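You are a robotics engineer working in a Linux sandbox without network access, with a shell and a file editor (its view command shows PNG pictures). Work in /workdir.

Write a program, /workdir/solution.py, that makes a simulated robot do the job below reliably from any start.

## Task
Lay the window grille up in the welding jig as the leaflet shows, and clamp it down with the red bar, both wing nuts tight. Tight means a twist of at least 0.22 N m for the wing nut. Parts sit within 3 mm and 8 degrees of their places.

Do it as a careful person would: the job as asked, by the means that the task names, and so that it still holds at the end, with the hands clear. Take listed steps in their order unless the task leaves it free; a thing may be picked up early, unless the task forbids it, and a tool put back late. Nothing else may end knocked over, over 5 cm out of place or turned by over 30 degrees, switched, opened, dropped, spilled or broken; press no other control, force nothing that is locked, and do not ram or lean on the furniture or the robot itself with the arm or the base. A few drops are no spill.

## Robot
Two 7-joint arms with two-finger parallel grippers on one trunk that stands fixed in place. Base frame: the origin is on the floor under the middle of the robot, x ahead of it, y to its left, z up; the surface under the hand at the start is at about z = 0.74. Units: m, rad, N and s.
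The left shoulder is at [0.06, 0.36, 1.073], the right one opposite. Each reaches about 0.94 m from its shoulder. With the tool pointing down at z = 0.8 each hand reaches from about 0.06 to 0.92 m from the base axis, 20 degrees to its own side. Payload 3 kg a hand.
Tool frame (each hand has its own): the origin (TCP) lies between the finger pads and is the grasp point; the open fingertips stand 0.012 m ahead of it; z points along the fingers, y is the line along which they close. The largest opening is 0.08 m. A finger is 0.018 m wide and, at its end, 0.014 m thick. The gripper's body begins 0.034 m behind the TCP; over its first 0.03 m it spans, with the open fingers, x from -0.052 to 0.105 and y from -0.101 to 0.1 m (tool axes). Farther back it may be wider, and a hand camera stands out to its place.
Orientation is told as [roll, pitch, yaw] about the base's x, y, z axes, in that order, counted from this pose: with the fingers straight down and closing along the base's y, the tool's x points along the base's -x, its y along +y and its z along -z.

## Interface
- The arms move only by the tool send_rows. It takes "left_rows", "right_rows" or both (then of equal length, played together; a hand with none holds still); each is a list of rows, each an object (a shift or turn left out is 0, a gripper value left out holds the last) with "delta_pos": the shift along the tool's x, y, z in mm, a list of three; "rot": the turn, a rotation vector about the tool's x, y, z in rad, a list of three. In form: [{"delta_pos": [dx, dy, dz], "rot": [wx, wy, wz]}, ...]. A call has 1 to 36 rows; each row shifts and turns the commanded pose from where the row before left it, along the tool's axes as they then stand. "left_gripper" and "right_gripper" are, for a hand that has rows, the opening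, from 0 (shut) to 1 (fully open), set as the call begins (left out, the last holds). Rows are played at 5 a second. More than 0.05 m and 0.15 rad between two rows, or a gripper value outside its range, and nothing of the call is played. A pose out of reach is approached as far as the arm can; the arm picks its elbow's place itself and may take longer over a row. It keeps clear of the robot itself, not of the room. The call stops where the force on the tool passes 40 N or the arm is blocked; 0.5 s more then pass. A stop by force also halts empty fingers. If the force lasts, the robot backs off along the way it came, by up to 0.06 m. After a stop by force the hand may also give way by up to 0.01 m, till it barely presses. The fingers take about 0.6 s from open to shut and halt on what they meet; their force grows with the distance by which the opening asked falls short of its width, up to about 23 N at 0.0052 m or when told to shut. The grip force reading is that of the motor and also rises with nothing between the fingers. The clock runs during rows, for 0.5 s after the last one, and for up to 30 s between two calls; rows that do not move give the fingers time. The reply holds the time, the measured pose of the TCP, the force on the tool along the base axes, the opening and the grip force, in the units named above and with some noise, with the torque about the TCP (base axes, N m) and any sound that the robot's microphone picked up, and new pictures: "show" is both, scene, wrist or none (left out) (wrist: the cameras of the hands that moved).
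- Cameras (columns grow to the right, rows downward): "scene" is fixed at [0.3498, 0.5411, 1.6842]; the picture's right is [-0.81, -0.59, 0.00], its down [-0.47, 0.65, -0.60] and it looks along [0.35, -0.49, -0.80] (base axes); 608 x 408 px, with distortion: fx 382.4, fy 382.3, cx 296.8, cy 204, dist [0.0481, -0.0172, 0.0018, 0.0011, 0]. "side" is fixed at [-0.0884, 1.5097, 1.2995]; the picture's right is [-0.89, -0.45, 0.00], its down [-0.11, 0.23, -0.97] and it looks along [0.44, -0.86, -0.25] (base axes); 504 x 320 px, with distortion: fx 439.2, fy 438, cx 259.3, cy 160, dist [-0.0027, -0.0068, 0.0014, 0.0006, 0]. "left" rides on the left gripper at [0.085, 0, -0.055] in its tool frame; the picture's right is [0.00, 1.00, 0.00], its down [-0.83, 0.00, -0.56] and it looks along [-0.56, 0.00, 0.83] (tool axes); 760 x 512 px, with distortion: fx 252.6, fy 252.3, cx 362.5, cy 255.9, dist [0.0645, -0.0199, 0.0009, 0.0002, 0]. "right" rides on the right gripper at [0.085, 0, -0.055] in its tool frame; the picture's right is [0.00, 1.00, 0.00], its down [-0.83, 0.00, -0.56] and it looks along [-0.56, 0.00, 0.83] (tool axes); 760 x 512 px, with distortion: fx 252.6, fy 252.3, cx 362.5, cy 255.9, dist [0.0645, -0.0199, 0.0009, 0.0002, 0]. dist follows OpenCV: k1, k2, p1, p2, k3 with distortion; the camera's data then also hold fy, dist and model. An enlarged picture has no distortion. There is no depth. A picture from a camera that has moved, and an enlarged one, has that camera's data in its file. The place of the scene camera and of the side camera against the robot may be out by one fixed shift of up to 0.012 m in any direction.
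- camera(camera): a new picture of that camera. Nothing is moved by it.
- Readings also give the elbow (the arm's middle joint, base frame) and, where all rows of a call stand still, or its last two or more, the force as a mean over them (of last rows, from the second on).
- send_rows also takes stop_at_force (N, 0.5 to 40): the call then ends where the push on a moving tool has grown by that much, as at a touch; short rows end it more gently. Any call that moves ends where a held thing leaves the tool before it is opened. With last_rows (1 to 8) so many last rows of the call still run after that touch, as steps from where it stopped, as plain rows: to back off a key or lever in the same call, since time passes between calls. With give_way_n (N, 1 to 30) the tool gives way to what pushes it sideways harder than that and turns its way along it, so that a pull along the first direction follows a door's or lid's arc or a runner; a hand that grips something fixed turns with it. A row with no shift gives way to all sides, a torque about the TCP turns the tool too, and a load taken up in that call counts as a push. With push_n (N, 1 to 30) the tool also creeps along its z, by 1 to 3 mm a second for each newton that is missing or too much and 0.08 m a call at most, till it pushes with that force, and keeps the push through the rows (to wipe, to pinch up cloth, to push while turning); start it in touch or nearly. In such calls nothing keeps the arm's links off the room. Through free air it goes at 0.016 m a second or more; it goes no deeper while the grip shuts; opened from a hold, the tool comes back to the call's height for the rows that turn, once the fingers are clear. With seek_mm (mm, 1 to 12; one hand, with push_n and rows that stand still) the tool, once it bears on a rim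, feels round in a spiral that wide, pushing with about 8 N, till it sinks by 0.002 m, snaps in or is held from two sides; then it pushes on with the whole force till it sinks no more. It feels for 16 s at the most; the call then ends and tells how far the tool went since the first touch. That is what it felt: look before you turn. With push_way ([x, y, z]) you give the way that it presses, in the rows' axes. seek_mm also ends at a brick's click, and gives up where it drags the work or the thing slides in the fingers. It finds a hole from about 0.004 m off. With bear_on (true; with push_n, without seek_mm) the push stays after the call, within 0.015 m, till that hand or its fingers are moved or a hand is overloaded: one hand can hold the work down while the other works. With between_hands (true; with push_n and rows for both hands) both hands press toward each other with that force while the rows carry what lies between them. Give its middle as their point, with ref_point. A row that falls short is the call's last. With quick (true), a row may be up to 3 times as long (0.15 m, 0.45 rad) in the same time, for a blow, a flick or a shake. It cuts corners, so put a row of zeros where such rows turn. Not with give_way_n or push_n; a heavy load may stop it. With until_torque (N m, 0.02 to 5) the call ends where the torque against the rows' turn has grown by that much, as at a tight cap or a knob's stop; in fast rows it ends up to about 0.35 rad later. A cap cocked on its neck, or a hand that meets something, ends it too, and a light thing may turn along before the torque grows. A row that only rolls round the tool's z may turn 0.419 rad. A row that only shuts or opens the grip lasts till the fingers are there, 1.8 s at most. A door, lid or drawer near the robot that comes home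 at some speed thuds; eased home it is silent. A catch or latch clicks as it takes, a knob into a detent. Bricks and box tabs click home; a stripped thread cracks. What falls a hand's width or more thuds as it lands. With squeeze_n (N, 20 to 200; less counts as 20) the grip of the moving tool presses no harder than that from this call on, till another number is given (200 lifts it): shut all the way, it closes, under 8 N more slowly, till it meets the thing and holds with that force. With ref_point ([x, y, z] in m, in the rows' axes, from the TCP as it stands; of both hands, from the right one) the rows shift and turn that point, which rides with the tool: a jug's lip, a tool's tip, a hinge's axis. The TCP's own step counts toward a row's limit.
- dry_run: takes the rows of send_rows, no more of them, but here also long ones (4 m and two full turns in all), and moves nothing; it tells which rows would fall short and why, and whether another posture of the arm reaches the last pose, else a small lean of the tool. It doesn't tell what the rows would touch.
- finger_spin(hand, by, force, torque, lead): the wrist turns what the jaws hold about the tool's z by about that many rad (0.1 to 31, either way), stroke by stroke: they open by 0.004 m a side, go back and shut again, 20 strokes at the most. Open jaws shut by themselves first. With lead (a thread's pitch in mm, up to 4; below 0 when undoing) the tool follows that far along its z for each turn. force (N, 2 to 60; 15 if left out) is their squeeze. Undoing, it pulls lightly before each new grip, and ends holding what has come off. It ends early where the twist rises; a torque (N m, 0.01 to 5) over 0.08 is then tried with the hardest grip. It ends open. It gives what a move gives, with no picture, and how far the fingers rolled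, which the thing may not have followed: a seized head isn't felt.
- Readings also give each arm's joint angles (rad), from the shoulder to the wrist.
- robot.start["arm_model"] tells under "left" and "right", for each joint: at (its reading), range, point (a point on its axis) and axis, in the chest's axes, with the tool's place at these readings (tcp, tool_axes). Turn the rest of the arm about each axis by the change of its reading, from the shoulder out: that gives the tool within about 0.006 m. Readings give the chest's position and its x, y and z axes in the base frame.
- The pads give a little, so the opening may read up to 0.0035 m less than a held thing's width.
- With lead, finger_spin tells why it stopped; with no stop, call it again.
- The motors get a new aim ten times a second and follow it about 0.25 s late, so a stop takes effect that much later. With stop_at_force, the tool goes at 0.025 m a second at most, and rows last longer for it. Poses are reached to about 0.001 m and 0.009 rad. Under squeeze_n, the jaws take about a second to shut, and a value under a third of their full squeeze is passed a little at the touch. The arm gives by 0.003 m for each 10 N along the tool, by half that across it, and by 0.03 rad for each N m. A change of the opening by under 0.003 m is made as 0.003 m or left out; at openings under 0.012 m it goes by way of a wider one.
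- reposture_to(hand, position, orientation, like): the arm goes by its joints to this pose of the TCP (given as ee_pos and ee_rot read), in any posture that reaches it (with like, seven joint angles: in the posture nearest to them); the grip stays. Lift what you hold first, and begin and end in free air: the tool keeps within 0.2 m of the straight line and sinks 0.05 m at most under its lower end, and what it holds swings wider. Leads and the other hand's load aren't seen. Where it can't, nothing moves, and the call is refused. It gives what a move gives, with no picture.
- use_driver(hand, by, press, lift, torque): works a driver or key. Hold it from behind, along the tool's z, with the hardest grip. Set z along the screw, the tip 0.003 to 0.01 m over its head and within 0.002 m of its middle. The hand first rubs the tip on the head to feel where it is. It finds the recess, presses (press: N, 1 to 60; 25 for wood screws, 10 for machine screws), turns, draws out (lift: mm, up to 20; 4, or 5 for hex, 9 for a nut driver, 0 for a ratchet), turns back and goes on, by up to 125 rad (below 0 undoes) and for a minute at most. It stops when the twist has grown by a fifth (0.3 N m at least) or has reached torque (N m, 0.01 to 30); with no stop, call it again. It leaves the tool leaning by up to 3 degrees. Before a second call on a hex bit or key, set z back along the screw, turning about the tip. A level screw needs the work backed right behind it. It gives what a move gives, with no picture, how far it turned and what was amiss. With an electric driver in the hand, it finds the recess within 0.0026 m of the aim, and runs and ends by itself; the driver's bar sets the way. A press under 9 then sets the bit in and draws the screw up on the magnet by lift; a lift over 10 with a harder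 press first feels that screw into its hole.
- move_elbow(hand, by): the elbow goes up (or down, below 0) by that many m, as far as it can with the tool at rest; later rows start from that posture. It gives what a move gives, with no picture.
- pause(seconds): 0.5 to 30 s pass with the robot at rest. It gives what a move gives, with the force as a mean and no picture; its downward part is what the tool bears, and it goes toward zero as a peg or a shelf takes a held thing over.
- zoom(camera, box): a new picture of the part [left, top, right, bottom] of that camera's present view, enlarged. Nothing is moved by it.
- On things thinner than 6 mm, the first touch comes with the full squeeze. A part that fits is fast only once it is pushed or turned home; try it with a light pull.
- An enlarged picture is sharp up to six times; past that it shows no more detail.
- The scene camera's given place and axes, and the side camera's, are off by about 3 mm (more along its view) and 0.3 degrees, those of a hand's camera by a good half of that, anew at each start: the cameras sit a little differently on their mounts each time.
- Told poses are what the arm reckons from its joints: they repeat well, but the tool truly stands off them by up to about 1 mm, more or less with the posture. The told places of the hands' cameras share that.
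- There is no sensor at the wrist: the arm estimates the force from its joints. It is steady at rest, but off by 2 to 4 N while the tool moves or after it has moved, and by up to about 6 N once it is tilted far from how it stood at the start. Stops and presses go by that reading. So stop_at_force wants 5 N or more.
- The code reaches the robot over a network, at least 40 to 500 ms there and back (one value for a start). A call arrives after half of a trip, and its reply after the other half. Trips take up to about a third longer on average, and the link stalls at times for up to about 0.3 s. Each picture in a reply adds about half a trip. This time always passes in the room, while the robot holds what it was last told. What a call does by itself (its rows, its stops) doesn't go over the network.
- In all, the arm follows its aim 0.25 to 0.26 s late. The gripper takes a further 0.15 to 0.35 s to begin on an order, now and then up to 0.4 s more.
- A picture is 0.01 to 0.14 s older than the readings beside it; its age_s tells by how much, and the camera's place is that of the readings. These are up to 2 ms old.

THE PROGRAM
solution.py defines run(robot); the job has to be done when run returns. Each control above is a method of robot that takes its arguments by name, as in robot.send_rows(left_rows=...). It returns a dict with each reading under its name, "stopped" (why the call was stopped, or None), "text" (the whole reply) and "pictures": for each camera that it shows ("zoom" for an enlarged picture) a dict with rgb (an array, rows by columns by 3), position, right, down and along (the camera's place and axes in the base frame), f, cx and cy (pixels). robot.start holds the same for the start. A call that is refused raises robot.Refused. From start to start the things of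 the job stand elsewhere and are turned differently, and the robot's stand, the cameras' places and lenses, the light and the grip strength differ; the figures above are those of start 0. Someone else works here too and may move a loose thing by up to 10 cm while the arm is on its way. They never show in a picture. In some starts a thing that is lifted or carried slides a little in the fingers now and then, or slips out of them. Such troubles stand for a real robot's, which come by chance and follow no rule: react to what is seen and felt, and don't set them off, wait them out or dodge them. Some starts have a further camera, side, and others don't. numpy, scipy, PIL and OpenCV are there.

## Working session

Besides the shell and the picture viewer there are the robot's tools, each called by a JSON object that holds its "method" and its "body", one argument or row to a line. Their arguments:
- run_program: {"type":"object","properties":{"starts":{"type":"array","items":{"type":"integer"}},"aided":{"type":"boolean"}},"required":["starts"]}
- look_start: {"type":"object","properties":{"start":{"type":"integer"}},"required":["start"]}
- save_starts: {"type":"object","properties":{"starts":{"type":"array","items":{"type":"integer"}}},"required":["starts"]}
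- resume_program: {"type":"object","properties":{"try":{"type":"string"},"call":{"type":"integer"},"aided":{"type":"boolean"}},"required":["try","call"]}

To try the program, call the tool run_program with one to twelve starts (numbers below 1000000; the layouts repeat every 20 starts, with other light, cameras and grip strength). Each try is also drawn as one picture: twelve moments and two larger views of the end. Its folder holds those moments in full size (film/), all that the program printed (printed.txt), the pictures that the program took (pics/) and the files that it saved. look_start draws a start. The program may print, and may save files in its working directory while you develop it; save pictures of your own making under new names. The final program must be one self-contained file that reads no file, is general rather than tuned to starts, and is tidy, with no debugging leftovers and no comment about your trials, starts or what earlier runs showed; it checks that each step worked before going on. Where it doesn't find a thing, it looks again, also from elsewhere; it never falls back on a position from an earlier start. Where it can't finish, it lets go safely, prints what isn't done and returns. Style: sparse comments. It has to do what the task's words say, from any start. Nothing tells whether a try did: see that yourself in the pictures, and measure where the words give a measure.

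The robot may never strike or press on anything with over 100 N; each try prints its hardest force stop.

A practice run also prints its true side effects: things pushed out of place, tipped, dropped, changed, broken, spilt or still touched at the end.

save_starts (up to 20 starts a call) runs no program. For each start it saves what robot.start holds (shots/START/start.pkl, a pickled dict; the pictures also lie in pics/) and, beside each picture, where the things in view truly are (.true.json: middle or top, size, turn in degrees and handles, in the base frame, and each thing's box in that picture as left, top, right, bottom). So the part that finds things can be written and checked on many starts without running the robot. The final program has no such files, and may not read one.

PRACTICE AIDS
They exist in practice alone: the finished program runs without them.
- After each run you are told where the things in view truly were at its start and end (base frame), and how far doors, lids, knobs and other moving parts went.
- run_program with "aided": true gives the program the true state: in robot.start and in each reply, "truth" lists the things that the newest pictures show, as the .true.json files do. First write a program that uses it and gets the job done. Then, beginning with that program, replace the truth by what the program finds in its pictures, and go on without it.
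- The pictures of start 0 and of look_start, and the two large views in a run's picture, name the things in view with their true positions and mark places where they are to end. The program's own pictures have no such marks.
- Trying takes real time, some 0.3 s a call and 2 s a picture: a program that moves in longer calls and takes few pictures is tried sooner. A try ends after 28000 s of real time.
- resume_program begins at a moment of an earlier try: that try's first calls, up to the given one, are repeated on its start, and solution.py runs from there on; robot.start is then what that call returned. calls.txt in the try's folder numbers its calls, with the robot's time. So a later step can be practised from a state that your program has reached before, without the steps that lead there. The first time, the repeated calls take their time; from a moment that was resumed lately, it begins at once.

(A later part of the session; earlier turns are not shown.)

View /workdir/v/a.png

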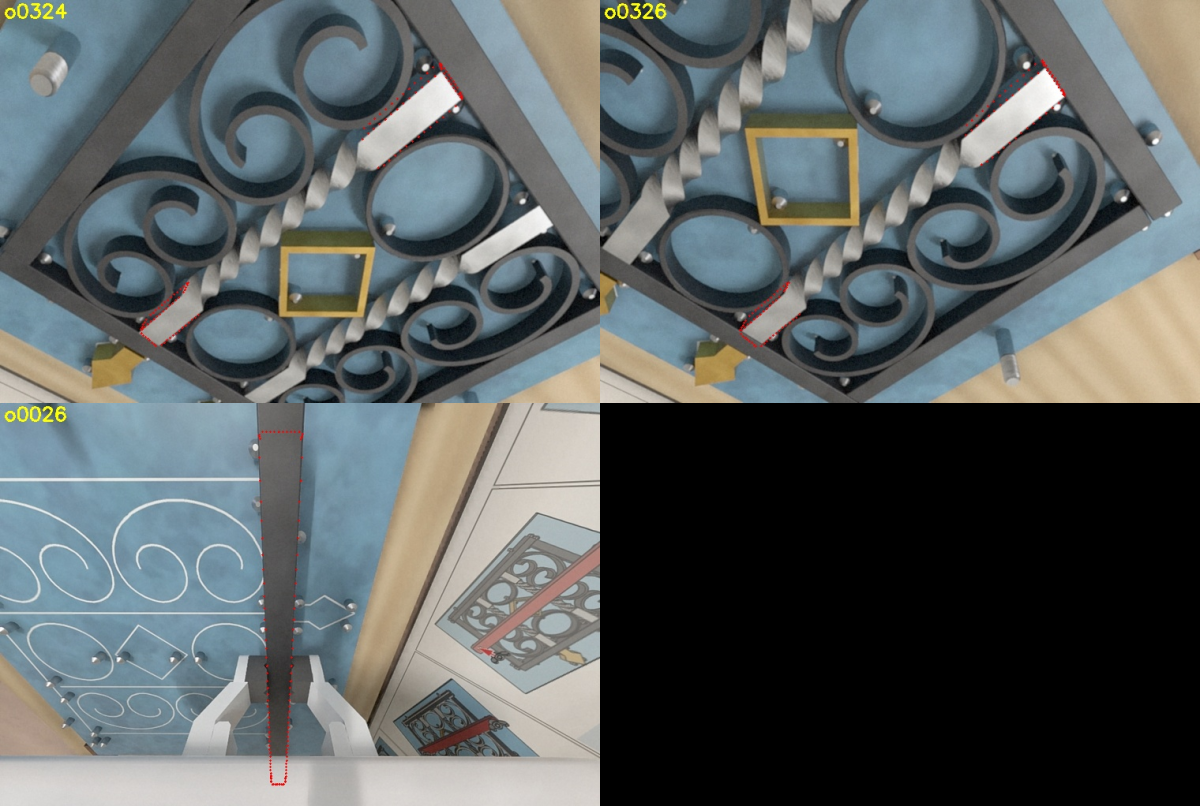

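```bash
cd /workdir && wc -l src/* && ls runs | tail -20
```

```text
   304 src/10_shapes.py
   150 src/20_vision.py
   415 src/25_detect.py
   211 src/30_arm.py
   360 src/40_plan.py
   585 src/50_job.py
  2025 total
021_start0
022_start0
023_start35
024_start35
025_start44
025_start46
025_start47
025_start49
026_start47
026_start49
026_start53
026_start56
027_start44
027_start53
028_start61
028_start62
028_start69
028_start74
028_start76
029_start69
```

```bash
cd /workdir && cat src/50_job.py
```

```text
# ---------------------------------------------------------------- the job

NUT_OPENING, TWIST = 54 * MM, 0.6
ELBOW_RADIUS, HEADROOM = 0.115, 9 * MM


class Mishap(Exception):
    """A step went wrong; the part is looked for again near this spot."""

    def __init__(self, what, spot=None):
        super().__init__(what)
        self.spot = spot


class Unfinished(Exception):
    pass


def gap(shape, A, B):
    """How far apart the part's corners are in these two poses: sideways and in height."""
    d = apply(A, shape.corners) - apply(B, shape.corners)
    return norm(d[:, :2]).max(), np.abs(d[:, 2]).max()


class Job:
    SURVEY = [(0, 0.33, 0.42), (-0.17, -0.31, 0.33), (0.08, -0.33, 0.33)]
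    SEARCH = [(x, y, 0.3) for y in (0, -0.23, -0.45, 0.27, 0.54) for x in (0.03, -0.22)]

    def __init__(self, robot):
        self.robot = robot
        self.arms = [Arm(robot, 'left'), Arm(robot, 'right')]
        self.jig = None
        self.loose, self.placed, self.cloth = [], [], np.zeros((0, 3))
        self.failures, self.headroom = [], HEADROOM

    # -- moving about

    def room(self, without=()):
        obstacles = [apply(p.pose, p.shape.skin) for p in self.loose + self.placed if p not in without]
        return Room(self.jig, self.cloth, obstacles, self.failures)

    def other(self, arm):
        return self.arms[arm is self.arms[0]]

    def nearer(self, spot):
        return self.arms[int(spot[1] < 0)]

    def park(self, arm):
        rest = tool_at((0.48, self.jig[1, 3] + 0.44 * arm.side, self.jig[2, 3] + 0.2))
        if norm(arm.tool[:3, 3] - rest[:3, 3]) > 0.03:
            self.travel(arm, rest, alone=False)

    def travel(self, arm, goal, opening=None, alone=True):
        """Moves over everything on the table, as low as that allows."""
        if alone:
            self.park(self.other(arm))
        room, routes = self.room(), []
        points = np.vstack([finger_skin(arm.width)[::4], finger_skin(opening or arm.width)[::4], HAND_SKIN]
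                           + ([apply(arm.load.pose, arm.load.shape.points[::3])] if arm.load else []))
        for retreat in (0, 0.07, 0.15):
            ends = [arm.tool] + [moved(T, retreat * self.inward(T)) for T in (arm.tool, goal)] + [goal]
            level = [raised(T, self.jig[2, 3] - T[2, 3]) for T in ends]
            swept = [apply(T, points) for T in arm.path(level[1:], 0.06, level[0])]
            depths = np.array([max(room.depth(q, wide=True), room.cloth_depth(q)) for q in swept])
            height = self.jig[2, 3] + self.headroom + depths[depths < 1].max(initial=0)
            ends = [raised(T, max(height - T[2, 3], 0)) for T in ends]
            strained = np.isinf(strain(arm, np.array(arm.path(ends[1:], 0.06, ends[0]))))
            routes.append((height + 0.2 * retreat + 0.02 * (depths > 1).sum() + 0.005 * strained.sum(), ends))
        route = min(routes, key=lambda r: r[0])[1] + [goal]
        self.mind_elbow(arm, route)
        self.move(arm, *route, speed=0.12 if arm.load else 0.22, opening=opening)

    def inward(self, T):
        """The way from the leaflet and the walls into the open."""
        x, y, _ = apply(inv(self.jig), T[:3, 3])
        return self.jig[:3, :3] @ [-float(x > -0.05), 0.7 * float(y < SIDE_WALL + 0.2), 0]

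    def mind_elbow(self, arm, route):
        """Changes posture first if on this route the elbow would near the wall or the joints would wind up."""
        lifted = raised(route[0], 0.04)
        path = arm.path(route, 0.2, lifted)

        def cost(start):
            angles, joints = arm.linkage.follow(start, path)
            spare = apply(inv(self.jig), joints[:, 3])[:, 1].min() - SIDE_WALL - ELBOW_RADIUS
            beyond = np.abs(angles - np.clip(angles, *arm.linkage.limits.T)).max()
            return (max(-spare, 0) / (5 * MM) + 10 * beyond + np.abs(angles[:, 2]).max() ** 2
                    + 0.3 * np.abs(start - arm.angles).max())

        best = min(arm.postures(lifted), key=cost)
        if cost(best) < cost(arm.angles) - 0.5:
            self.move(arm, lifted, speed=0.12)
            arm.reposture(best)
            route[0] = lifted

    def stand_at(self, arm, T):
        """Brings the open hand to a pose for looking, or as near to it as there is room."""
        room = self.room()
        poses = [moved(T, self.inward(T) * back) for back in np.arange(0, 0.25, 0.01)]
        self.travel(arm, next((U for U in poses if room.rise(U, FULL_OPENING) < 0), poses[-1]), FULL_OPENING)

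    def move(self, arm, *goals, **options):
        """Moves through free air; anything that ends the move early is a mishap."""
        done = arm.go(*goals, **options)
        self.check_load(arm)
        if not done and norm(arm.tool[:3, 3] - goals[-1][:3, 3]) > 4 * MM:
            self.headroom = min(self.headroom + 0.02, 0.07) if arm.reply['stopped'] else HEADROOM
            raise Mishap(f'the {arm.name} arm was stopped on its way', arm.tool[:3, 3])

    @staticmethod
    def check_load(arm):
        if arm.load and (arm.width < 0.4 * MM or 'left the tool' in (arm.reply['stopped'] or '')):
            shape, arm.load = arm.load.shape, None
            raise Mishap(f'the {shape.name} slipped out of the fingers', arm.tool[:3, 3])

    # -- looking

    def find_jig(self):
        height = 0.756
        plate = plate_in([View(p) for p in self.robot.start['pictures'].values()], height, 4 * MM)
        guesses = ([plate[0]] if plate else []) + [np.array([0.65, y, height]) for y in (0, -0.25, 0.25)]
        for arm in self.arms[::-1]:
            for guess, yaw in itertools.product(guesses, (0.5, 0.2)):
                self.jig = flat(*guess) if arm is self.arms[1] else self.jig
                self.travel(arm, arm.vantage(guess, 0.3, -arm.side * yaw), FULL_OPENING)
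                calibrated = arm.calibrate()
                view = arm.look(guess + lattice((-0.17, 0.17), (-0.18, 0.18), [0]))
                plate = plate_in([view], height, MM)
                seen = plate and fit_jig(view, *plate)
                if seen and seen.score > 0.7 and (calibrated or yaw < 0.5):
                    break
            else:
                raise Unfinished('the jig was not found')
            if arm is self.arms[1]:
                self.jig, guesses = seen.pose, [seen.pose[:3, 3]]
            arm.correct(view, seen.pose @ inv(self.jig))
            arm.border = self.jig[1, 3] - 0.2 * arm.side

    def observe(self, spot, distance, yaw=0.0):
        """Looks down on a spot and updates the list of loose parts."""
        spot = np.r_[spot[:2], self.jig[2, 3]]
        arm = self.nearer(spot)
        toward = spot - arm.shoulder
        self.stand_at(arm, arm.vantage(spot, distance, yaw + np.arctan2(toward[1], toward[0])))
        view = arm.look(spot + lattice((-0.55, 0.55), (-0.6, 0.6), [0]) * distance)
        found = find_parts(view, self.jig, self.loose, self.placed, [s for s in SHAPES if self.wanted(s)])
        for old in self.loose:
            own = apply(old.pose, old.shape.sparse)
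            rivals = [p for p in found if (p.distance(own) < 3 * MM).mean() > 0.2]
            aside = view.shows(view.project(own)).mean() < 0.95 or norm(old.at - spot) > 0.6 * distance
            if aside and all(p.merit < old.merit for p in rivals):
                found = [p for p in found if p not in rivals] + [old]
        self.loose = [p for shape in SHAPES for p in sorted((p for p in found if p.shape is shape),
                                                            key=lambda p: -p.merit)[:self.wanted(shape)]]
        cloth = cloth_in(view, self.jig)
        self.cloth = max(self.cloth, cloth, key=len)

    def wanted(self, shape):
        return len(dict(LEAFLET)[shape]) - sum(p.shape is shape for p in self.placed)

    def search(self, shape):
        for x, y, distance, yaw in [(*tile, yaw) for yaw in (0, 0.6) for tile in self.SURVEY + self.SEARCH]:
            self.observe(apply(self.jig, (x, y, 0)), distance, yaw)
            if any(p.shape is shape for p in self.loose):
                return
        raise Unfinished(f'no {shape.name} was found')

    def register(self, arm, view, *parts):
        """Corrects the arm's idea of where it is by what the view shows of the jig."""
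        high = [p for p in self.placed if p.shape in (CLAMP, NUT)]
        hidden = view.hidden | view.cover([(p.shape.prisms, p.pose) for p in (*parts, *high)], 4)
        covered = hidden | view.cover([(p.shape.prisms, p.pose) for p in self.placed] + [(POSTS, self.jig)], 4)
        shown = view.shows(view.project(apply(self.jig, DRAWING.points)), covered)
        points, tangents = [DRAWING.points[shown]], [DRAWING.tangents[shown]]
        for part in self.placed:
            shape, T = part.shape, inv(self.jig) @ part.pose
            top = (shape.points[:, 2] > 5 * MM) & view.shows(view.project(apply(part.pose, shape.points)), hidden)
            points.append(apply(T, shape.points[top]))
            tangents.append(shape.tangents[top] @ T[:3, :3].T)
        marks = Marks(np.vstack(points), np.vstack(tangents), np.arange(sum(map(len, points))) < shown.sum())
        seen = fit(marks, self.jig, [view], (3, 3, 3, 0.03, 0.03, 0.3),
                   prior=moved(self.jig, turn=turn_between(np.eye(4), arm.frame)))
        if seen.score > 0.6 and seen.count > 40:
            arm.correct(view, seen.pose @ inv(self.jig))
        return seen

    def sight_load(self, arm):
        """Measures where the held part is against the jig."""
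        load, shape = arm.load, arm.load.shape
        near = apply(load.pose, shape.points)
        view = arm.look(apply(arm.tool, near[np.abs(near[:, 0]) < 0.1]), 0.035)
        self.register(arm, view, Part(shape, arm.tool @ load.pose))
        steps = nudges((8 * MM, 17), (0, 1), (5 * MM, 11), (0, 1), (10 * MM / shape.radius, 15), (0, 1))
        seen = track(shape, arm.tool @ steps @ load.pose, view, (2, 2, 2, 2, 2, 2))
        if shape in BARS:
            level = track(shape, (arm.tool @ load.pose)[None], view, (2, 2, 0.05, 0.05, 0.05, 2))
            seen = level if level.score > seen.score - 0.15 else seen
        found = with_end_found(shape, seen.pose, view) if shape in SQUARE_BARS else seen.pose
        if seen.score < 0.6 or found is None:
            raise Mishap(f'the {shape.name} does not lie in the fingers as it should')
        load.pose = inv(arm.tool) @ found

    # -- handling parts

    def pick(self, plan):
        arm, part, shape, askew = plan.arm, plan.part, plan.part.shape, pose(turn=(plan.askew, 0, 0))

        def before(height):
            T = part.pose @ askew @ plan.hold
            return moved(T, unit(UP - T[:3, 1] * T[2, 1]) * height)

        self.travel(arm, before(35 * MM), plan.opening)
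        seen = find_again(part, arm.look(apply(part.pose, shape.points), 15 * MM))
        if seen.score < 0.65:
            self.failures.append(before(0))
            self.loose.remove(part)
            raise Mishap(f'the {shape.name} is not where it was', part.at)
        planned, part.pose = part.pose, seen.pose
        rise = max(self.room([part]).rise(before(0), plan.opening), 0)
        if norm(turn_between(planned, part.pose)) > 8 * DEG or rise > 2 * MM:
            raise Mishap(f'the {shape.name} needs another grip')
        plan.hold = inv(part.pose @ askew) @ before(rise)
        self.failures.append(before(0))
        self.move(arm, before(20 * MM), speed=0.05)
        arm.go(before(0), speed=0.025, stop_at_force=10)
        if norm(arm.tool[:3, 3] - before(0)[:3, 3]) > 2.5 * MM:
            arm.go(before(25 * MM), speed=0.05)
            raise Mishap(f'the fingers met something beside the {shape.name}', part.at)
        arm.grip(0)
        self.loose.remove(part)
        arm.load = Part(shape, inv(arm.tool) @ part.pose @ askew)
        arm.load.pose[1, 3] = inv(plan.hold)[1, 3]
        if arm.width < 0.4 * MM or not -7.5 < arm.width / MM - plan.grip.width < 2.5:
            self.release(arm, plan.opening)
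            raise Mishap(f'the grip on the {shape.name} failed', part.at)
        self.move(arm, before(14 * MM), speed=0.05)
        self.failures.pop()

    def release(self, arm, opening):
        arm.load = None
        arm.grip(opening)
        arm.go(raised(arm.tool, 0.012), raised(arm.tool, 0.04), speed=0.05)

    def put_down(self, arm, goal):
        final, opening = goal @ inv(arm.load.pose), arm.width + 10 * MM
        final = raised(final, max(self.room().rise(final, opening), 0.5 * MM))
        self.travel(arm, raised(final, 15 * MM))
        arm.go(final, speed=0.025, stop_at_force=10)
        self.loose.append(Part(arm.load.shape, goal))
        self.release(arm, opening)

    def unload(self, arm):
        """Lays the held part on the table and returns where."""
        shape, spot = arm.load.shape, self.free_spot([arm.load])
        puts, goals = put_down_poses(shape, inv(arm.load.pose)[None], spot, self.jig)
        self.put_down(arm, goals[0, (strain(arm, puts) + awkwardness(shape, goals)).argmin()])
        return spot

    def shove(self, plan):
        """Slides a part that cannot be gripped where it lies into the open."""
        _, arm, part, start, end, from_above = plan
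        shift = (end - start)[:3, 3]
        self.failures.append(start)
        self.travel(arm, raised(start, 0.025), 0)
        if from_above:
            arm.go(raised(start, -4 * MM), speed=0.01, stop_at_force=8)
            arm.go(moved(arm.tool, shift), speed=0.025, push_n=12, push_way=(-start[2, :3]).tolist())
            arm.read(arm.reply)
        elif arm.go(start, speed=0.025, stop_at_force=10):
            arm.go(end, moved(end, -unit(shift) * 5 * MM), speed=0.025, stop_at_force=15)
        self.move(arm, raised(arm.tool, 0.04), speed=0.05)
        self.observe(part.at + arm.tool[:3, 3] - start[:3, 3], 0.22 + part.shape.radius)

    def lower(self, arm, final, shallow):
        """Lowers the held part, circling for the way in. In a shallow grip it can catch on an edge unfelt."""
        for radius in (0, 1.3 * MM, 0.7 * MM, 2.1 * MM):
            if radius:
                pressed = raised(final, max(arm.tool[2, 3] - final[2, 3] - 0.7 * MM, 0.5 * MM))
                arm.go(*[moved(pressed, (*p, 0)) for p in circle(radius, n=12)], pressed, speed=0.01,
                       stop_at_force=25)
            arm.go(final, speed=0.01, stop_at_force=9)
            self.check_load(arm)
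            if arm.tool[2, 3] - final[2, 3] < 2 * MM and (radius or not shallow):
                return True
        return False

    def heel_in(self, arm, goal):
        """Puts one end of a bar down between the rails, presses it against its rail and lowers the other end."""
        heel = np.sign(apply(inv(goal) @ arm.tool, CAMERA[:3, 3])[0]) * goal[:3, 0]
        stages = [(-2.5, 20, 3), (-2.5, 11, 3), (1.3, 11, 3), (1.3, 6.5, 0), (0, 6.5, 0)]
        arm.go(*[moved(goal, (heel * along + UP * up) * MM, np.cross(UP, heel) * tilt * DEG) @ inv(arm.load.pose)
                 for along, up, tilt in stages], speed=0.01, stop_at_force=25)
< truncated lines 295-304 >
...rm)
            if max(gap(shape, arm.tool @ arm.load.pose, shown)) < 2.5 * MM:
                break
            self.move(arm, shown @ inv(arm.load.pose), speed=0.03)
        held = inv(arm.load.pose)
        off_rail = self.outward(plan.goal) * {RING: -1.8 * MM, SPEAR: 1.8 * MM}.get(shape, 0)
        rise = max(self.room().rise(plan.goal @ held, release_opening(plan.grip)), 0)
        final = raised(plan.goal @ held, rise)
        self.move(arm, moved(hover, off_rail) @ held, speed=0.03)
        if shape is RING:
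            return self.lower(arm, moved(final, off_rail), True) and arm.go(final, speed=0.01, stop_at_force=12)
        if shape in (PLAIN, TWISTED):
            self.heel_in(arm, plan.goal)
        if shape is SPEAR:
            over_pins = raised(plan.goal @ held, 9 * MM)
            arm.go(moved(over_pins, off_rail), over_pins, speed=0.01, stop_at_force=15)
        return self.lower(arm, final, rise > 2 * MM and shape not in BARS)

    def outward(self, place):
        return self.jig[:3, 0] * np.sign(place[0, 3] - self.jig[0, 3])

    def inspect(self, arm, shape, place):
        """Looks aslant at a place. Returns the part as it lies there and how far off it is, infinite if it is not down."""
        self.stand_at(arm, arm.vantage(place[:3, 3], 0.24, -arm.side * 45 * DEG, 34))
        view = arm.look(apply(place, shape.points), 0.025)
        self.register(arm, view, Part(shape, place), Part(shape, raised(place, 6 * MM)))
        steps = nudges((3.5 * MM, 11), (3.5 * MM, 11), (0, 1), (0, 1), (0, 1), (MM / shape.radius, 3))
        seated = track(shape, about(place, steps), view, (1, 1, 0.05, 0.02, 0.02, 2))
        lean = (np.arctan2(7 * MM, shape.high[i]) for i in (1, 0))
        poses = place @ nudges((1.5 * MM, 3), (1.5 * MM, 3), (12 * MM, 17), *[(a, 9) for a in lean], (0, 1))
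        heights = apply_each(inv(place) @ poses, shape.corners)[..., 2] - shape.corners[:, 2]
        poses = poses[(heights.min(1) > -MM) & (heights.max(1) > 4 * MM) & (heights.max(1) < 15 * MM)]
        proud = track(shape, poses, view, (1, 1, 0.1, 1, 1, 2))
        best = proud if proud.score > seated.score and gap(shape, proud.pose, place)[1] > 2.5 * MM else seated
        if best.score < 0.55:
            raise Mishap(f'the {shape.name} is not seen in its place', place[:3, 3])
        part = Part(shape, best.pose, best.score, view)
        sideways = norm(part.at - place[:3, 3]) if shape is RING else gap(shape, part.pose, place)[0]
        return part, (sideways if best is seated else np.inf)

    def nudge(self, arm, part, place):
        """Pushes a seated ring or scroll out against its rail, to leave room for the part that comes next to it."""
        out = self.outward(place)
        touch = apply(place, [0, -4 * MM * (part.shape is SCROLL), 3 * MM + FINGER_TIP])
        end = tool_at(touch - out * (part.shape.high[0] + FINGER_HALF_WIDTH - 0.7 * MM), yaw_of(self.jig))
        start = moved(end, -out * 8 * MM)
        self.travel(arm, raised(start, 15 * MM), 0)
        arm.go(start, end, start, speed=0.01, stop_at_force=12)
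        self.move(arm, raised(start, 0.03), speed=0.05)

    def confirm(self, arm, shape, place):
        """Counts the part as placed if it is seen to sit in its place."""
        part, offset = self.inspect(arm, shape, place)
        inward = (place[:3, 3] - part.at) @ self.outward(place)
        beside = apply(self.jig, apply(inv(self.jig), place[:3, 3]) * [-1 if shape is SCROLL else 0, 1, 1])
        if (shape in (RING, SCROLL) and np.isfinite(offset) and inward > (0.8 if shape is RING else 1.3) * MM
                and all(norm(p.at - beside) > 0.01 for p in self.placed)):
            self.nudge(max(self.arms, key=lambda a: a.slack(tool_at(beside))), part, place)
            part, offset = self.inspect(arm, shape, place)
        if offset > 2.3 * MM:
            self.loose.append(part)
            raise Mishap(f'the {shape.name} does not sit in its place')
        self.placed.append(part)

    def review(self):
        """Looks the whole grille over; a part that has come out of its place counts as loose again."""
        arm = self.nearer(self.jig[:3, 3])
        self.stand_at(arm, arm.vantage(self.jig[:3, 3], 0.3, -arm.side * 45 * DEG, 30))
        view = arm.look(np.vstack([apply(p.pose, p.shape.corners) for p in self.placed]), 0.01)
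        self.register(arm, view)
        for part in list(self.placed):
            shape, top = part.shape, part.shape.points[:, 2] > 5 * MM
            seen = fit(Marks(shape.points[top], shape.tangents[top]), part.pose, [view], (1, 1, 0.05, 0.02, 0.02, 2),
                       (1.2, 0.8))
            if seen.score < 0.65 or gap(shape, seen.pose, part.pose)[0] > 2 * MM:
                self.placed.remove(part)
                place = min(self.open_places(), key=lambda step: norm(step[1][:3, 3] - part.at))[1]
                with contextlib.suppress(Mishap):
                    self.confirm(arm, shape, place)

    def sight_nut(self, arm, place):
        """The nut on the stud under the hand, or None."""
        view = arm.look([place[:3, 3]], 0.06)
        self.register(arm, view, *(Part(NUT, place @ S) for S in turns(12)))
        steps = nudges((MM, 3), (MM, 3), (5 * MM, 11), (0, 1), (0, 1), (90 * DEG, 46))
        seen = track(NUT, raised(place, 3 * MM) @ steps, view, (0.2, 0.2, 2, 0.1, 0.1, 5))
        return Part(NUT, seen.pose, seen.score) if seen.score > 0.65 else None

    def run_down(self, arm, place):
        """Spins the held nut down to just above the clamp, which would tip under one tight nut alone."""
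        arm.load, due = None, 2 * np.pi * THREAD_TRAVEL / THREAD_LEAD
        for _ in range(5):
            arm.read(self.robot.finger_spin(hand=arm.name, by=min(due, 17), lead=THREAD_LEAD / MM, torque=0.3))
            due -= arm.reply.get('fingers rolled', 0)
            if arm.reply['stopped'] or due < 0.5:
                break
        self.release(arm, NUT_OPENING)
        nut = self.sight_nut(arm, place)
        if not nut:
            raise Mishap('the wing nut is not on its stud', place[:3, 3])
        return nut

    def tighten(self, place):
        """Turns the nut by its hub, where the jaws cannot cam off the wings, until it resists."""
        arm = self.nearer(place[:3, 3] - self.jig[:3, 3])
        self.travel(arm, tool_at(place[:3, 3] + UP * 0.05, arm.middle_yaw(place)), NUT_OPENING)
        nut, stalls = self.sight_nut(arm, place), 0
        for _ in range(16):
            if not nut:
                raise Unfinished('a wing nut is not on its stud')
            point = np.r_[place[:2, 3], max(nut.at[2], place[2, 3]) + 8.5 * MM]
            start = max((tool_at(point, yaw_of(nut.pose) + k * np.pi) for k in (0, 1)),
                        key=lambda T: arm.roll(T) * (arm.roll(T) < 145 * DEG) - 9 * (arm.roll(T) >= 145 * DEG))
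            stroke = arm.roll(start) + 140 * DEG
            self.move(arm, raised(start, 0.03))
            arm.go(start, speed=0.025, stop_at_force=10)
            arm.grip(0)
            arm.go(moved(start, -UP * THREAD_LEAD * stroke / (2 * np.pi), -UP * stroke), until_torque=TWIST)
            resisted = 'torque' in (arm.reply['stopped'] or '')
            self.release(arm, NUT_OPENING)
            before, nut = nut, self.sight_nut(arm, place)
            if nut and resisted and abs(nut.pose[:3, 0] @ before.pose[:3, 1]) < 0.05 and nut.at[2] < place[2, 3] + 3 * MM:
                return
        raise Unfinished('a wing nut did not get tight')

    def free_spot(self, parts):
        """A spot for one of these parts on the bare table before the board, where both hands reach."""
        spots = apply(self.jig, lattice([BOARD[0, 0] - 0.075, BOARD[0, 0] - 0.11], np.arange(-0.2, 0.21, 0.02), [0]))
        others = np.vstack([self.cloth, [self.jig[:3, 3]]] + [apply(p.pose, p.shape.sparse) for p in self.loose
                                                              if [p] != parts])
        clear = norm(spots[:, None, :2] - others[:, :2]).min(1) - parts[0].shape.radius
        return spots[(np.minimum(clear, 0.07) - 0.1 * np.abs(spots[:, 1]) + 0.1 * spots[:, 0]).argmax()]

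    def direct(self, parts, place, allowance, gone=()):
        """The best plan straight to the place, unless it costs that much more than one with an ideal grip."""
        planner = functools.partial(plan_direct, place=place)
        room = self.room(without=self.loose)
        ideals = [planner(arm, Part(parts[0].shape, place), room, np.inf, ideal=True) for arm in self.arms]
        if not any(ideals):
            raise Unfinished(f'the place of a {parts[0].shape.name} cannot be reached')
        return best_plan(planner, self.arms, parts, lambda taken: self.room([*taken, *gone]),
                         min(plan.cost for plan in ideals if plan) + allowance)

    def detour(self, parts, place=None):
        """The best plan that moves one of these parts to where it is easier to take to the place."""
        shape, spot, onward = parts[0].shape, self.free_spot(parts), [0]

        def best(candidates, costs, room_for):
            return best_plan(functools.partial(plan_fetch, spot=spot, onward=costs), self.arms, candidates, room_for)

        if place is not None and shape in (SCROLL, SPEAR):
            lying = [set_down(shape, pose(spot) @ S, self.jig) for S in turns(12)]
            plans = [self.direct([Part(shape, T)], place, 3, parts) for T in lying]
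            onward = [plan.cost if plan else 12 for plan in plans]
        elif shape is NUT and tilt_of(parts[0].pose) > 60 * DEG:
            lying = [set_down(shape, pose(spot) @ S @ pose(-parts[0].at) @ parts[0].pose, self.jig) for S in turns(12)]
            plans = [best([Part(shape, T)], onward, lambda _: self.room(parts)) for T in lying]
            onward = [0.3 * plan.cost if plan else 6 for plan in plans]
        return best(parts, (onward + np.roll(onward, 1) + np.roll(onward, -1)) / 3, self.room)

    def fetch(self, parts, place=None):
        plan = self.detour(parts, place)
        if not plan or self.room().dent(plan.part.pose @ plan.hold) > SLIGHT_DENT:
            shoves = [s for part in parts for arm in self.arms for s in plan_shoves(arm, part, self.room([part]))]
            if shoves:
                self.shove(min(shoves, key=lambda shove: shove.cost))
                return
        if not plan:
            raise Mishap(f'the {parts[0].shape.name} cannot be gripped', parts[0].at)
        self.pick(plan)
        self.put_down(plan.arm, plan.goal)
        self.observe(plan.goal[:3, 3], 0.2 + plan.part.shape.radius)

    def in_jig(self, part):
        return outside(PLATE, apply(inv(self.jig) @ part.pose, part.shape.sparse)).min() < -5 * MM

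    def attempt(self, shape, place, patient):
        """Brings a part one step nearer to this place; returns whether it lies there now."""
        if not any(p.shape is shape for p in self.loose):
            self.search(shape)
        strays = [p for p in self.loose if p.shape is not shape and p.score > 0.75 and self.in_jig(p)]
        if strays:
            self.fetch(strays[:1])
            return False
        parts = [p for p in self.loose if p.shape is shape]
        parts = [p for p in parts if self.in_jig(p)] or parts
        for part in parts:
            if shape is not NUT and norm(part.at - place[:3, 3]) < 1.5 * MM and tilt_of(part.pose) < DEG:
                self.loose.remove(part)
                self.confirm(self.nearer(part.at), shape, place)
                return True
        plan = self.direct(parts, place, 1.2 if patient else 6)
        if not plan:
            self.fetch(parts, place)
            return False
        self.pick(plan)
        entered = self.lay(plan)
        if shape in (CLAMP, NUT) and not entered:
            raise Mishap(f'the {shape.name} did not go over the stud')
        if shape is NUT:
            self.placed.append(self.run_down(plan.arm, place))
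            return True
        self.release(plan.arm, release_opening(plan.grip))
        self.confirm(plan.arm, shape, place)
        return True

    def fill(self, shape, place):
        spot, regrips, self.failures, self.headroom = None, 0, [], HEADROOM
        for tries in range(24):
            try:
                for arm in self.arms:
                    spot = self.unload(arm) if arm.load else spot
                if spot is not None:
                    self.observe(spot, 0.22 + shape.radius, (0, 0, 0.6, -0.6)[tries % 4])
                    spot = None
                if tries % 8 == 7:
                    self.survey()
                if self.attempt(shape, place, regrips < 2):
                    return
                regrips += 1
            except Mishap as mishap:
                print(f'{mishap}; trying again')
                spot = mishap.spot
        raise Unfinished(f'a {shape.name} would not go into its place')

    def places(self):
        return [(shape, self.jig @ flat(x * MM, y * MM, z * MM, yaw * DEG))
                for shape, places in LEAFLET for x, y, z, yaw in places]

    def open_places(self):
        return [(shape, place) for shape, place in self.places()
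                if not any(p.shape is shape and norm(p.at - place[:3, 3]) < 0.015 for p in self.placed)]

    def survey(self):
        for x, y, distance in self.SURVEY:
            self.observe(apply(self.jig, (x, y, 0)), distance)

    @staticmethod
    def persist(step, *arguments):
        for _ in range(3):
            try:
                return step(*arguments)
            except Mishap as mishap:
                print(f'{mishap}; trying again')
        return step(*arguments)

    def assemble(self):
        reviews = 0
        while self.open_places():
            if self.open_places()[0][0] is CLAMP and reviews < 4:
                self.persist(self.review)
                reviews += 1
            self.fill(*self.open_places()[0])
        first, second = (place for shape, place in self.places() if shape is NUT)
        for place in (second, first, second):
            self.persist(self.tighten, place)

    def left_to_do(self):
        missing = [f'{self.wanted(shape)} x {shape.name}' for shape, _ in LEAFLET if self.wanted(shape)]
        return ', '.join(missing + ['tightening the wing nuts'])

    def clear_hands(self):
        for arm in sorted(self.arms, key=lambda arm: not arm.load):
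            if arm.load:
                self.unload(arm)
            if self.jig is not None:
                self.park(arm)


def run(robot):
    job = Job(robot)
    try:
        job.persist(job.find_jig)
        job.persist(job.survey)
        job.assemble()
        print('The grille is laid up and clamped, and both wing nuts are tight.')
    except (Unfinished, Mishap, robot.Refused) as trouble:
        print(f'Not finished: {trouble}. Not done: {job.left_to_do()}.')
    try:
        job.persist(job.clear_hands)
    except (Mishap, robot.Refused) as trouble:
        print(f'The hands are not clear: {trouble}.')
```

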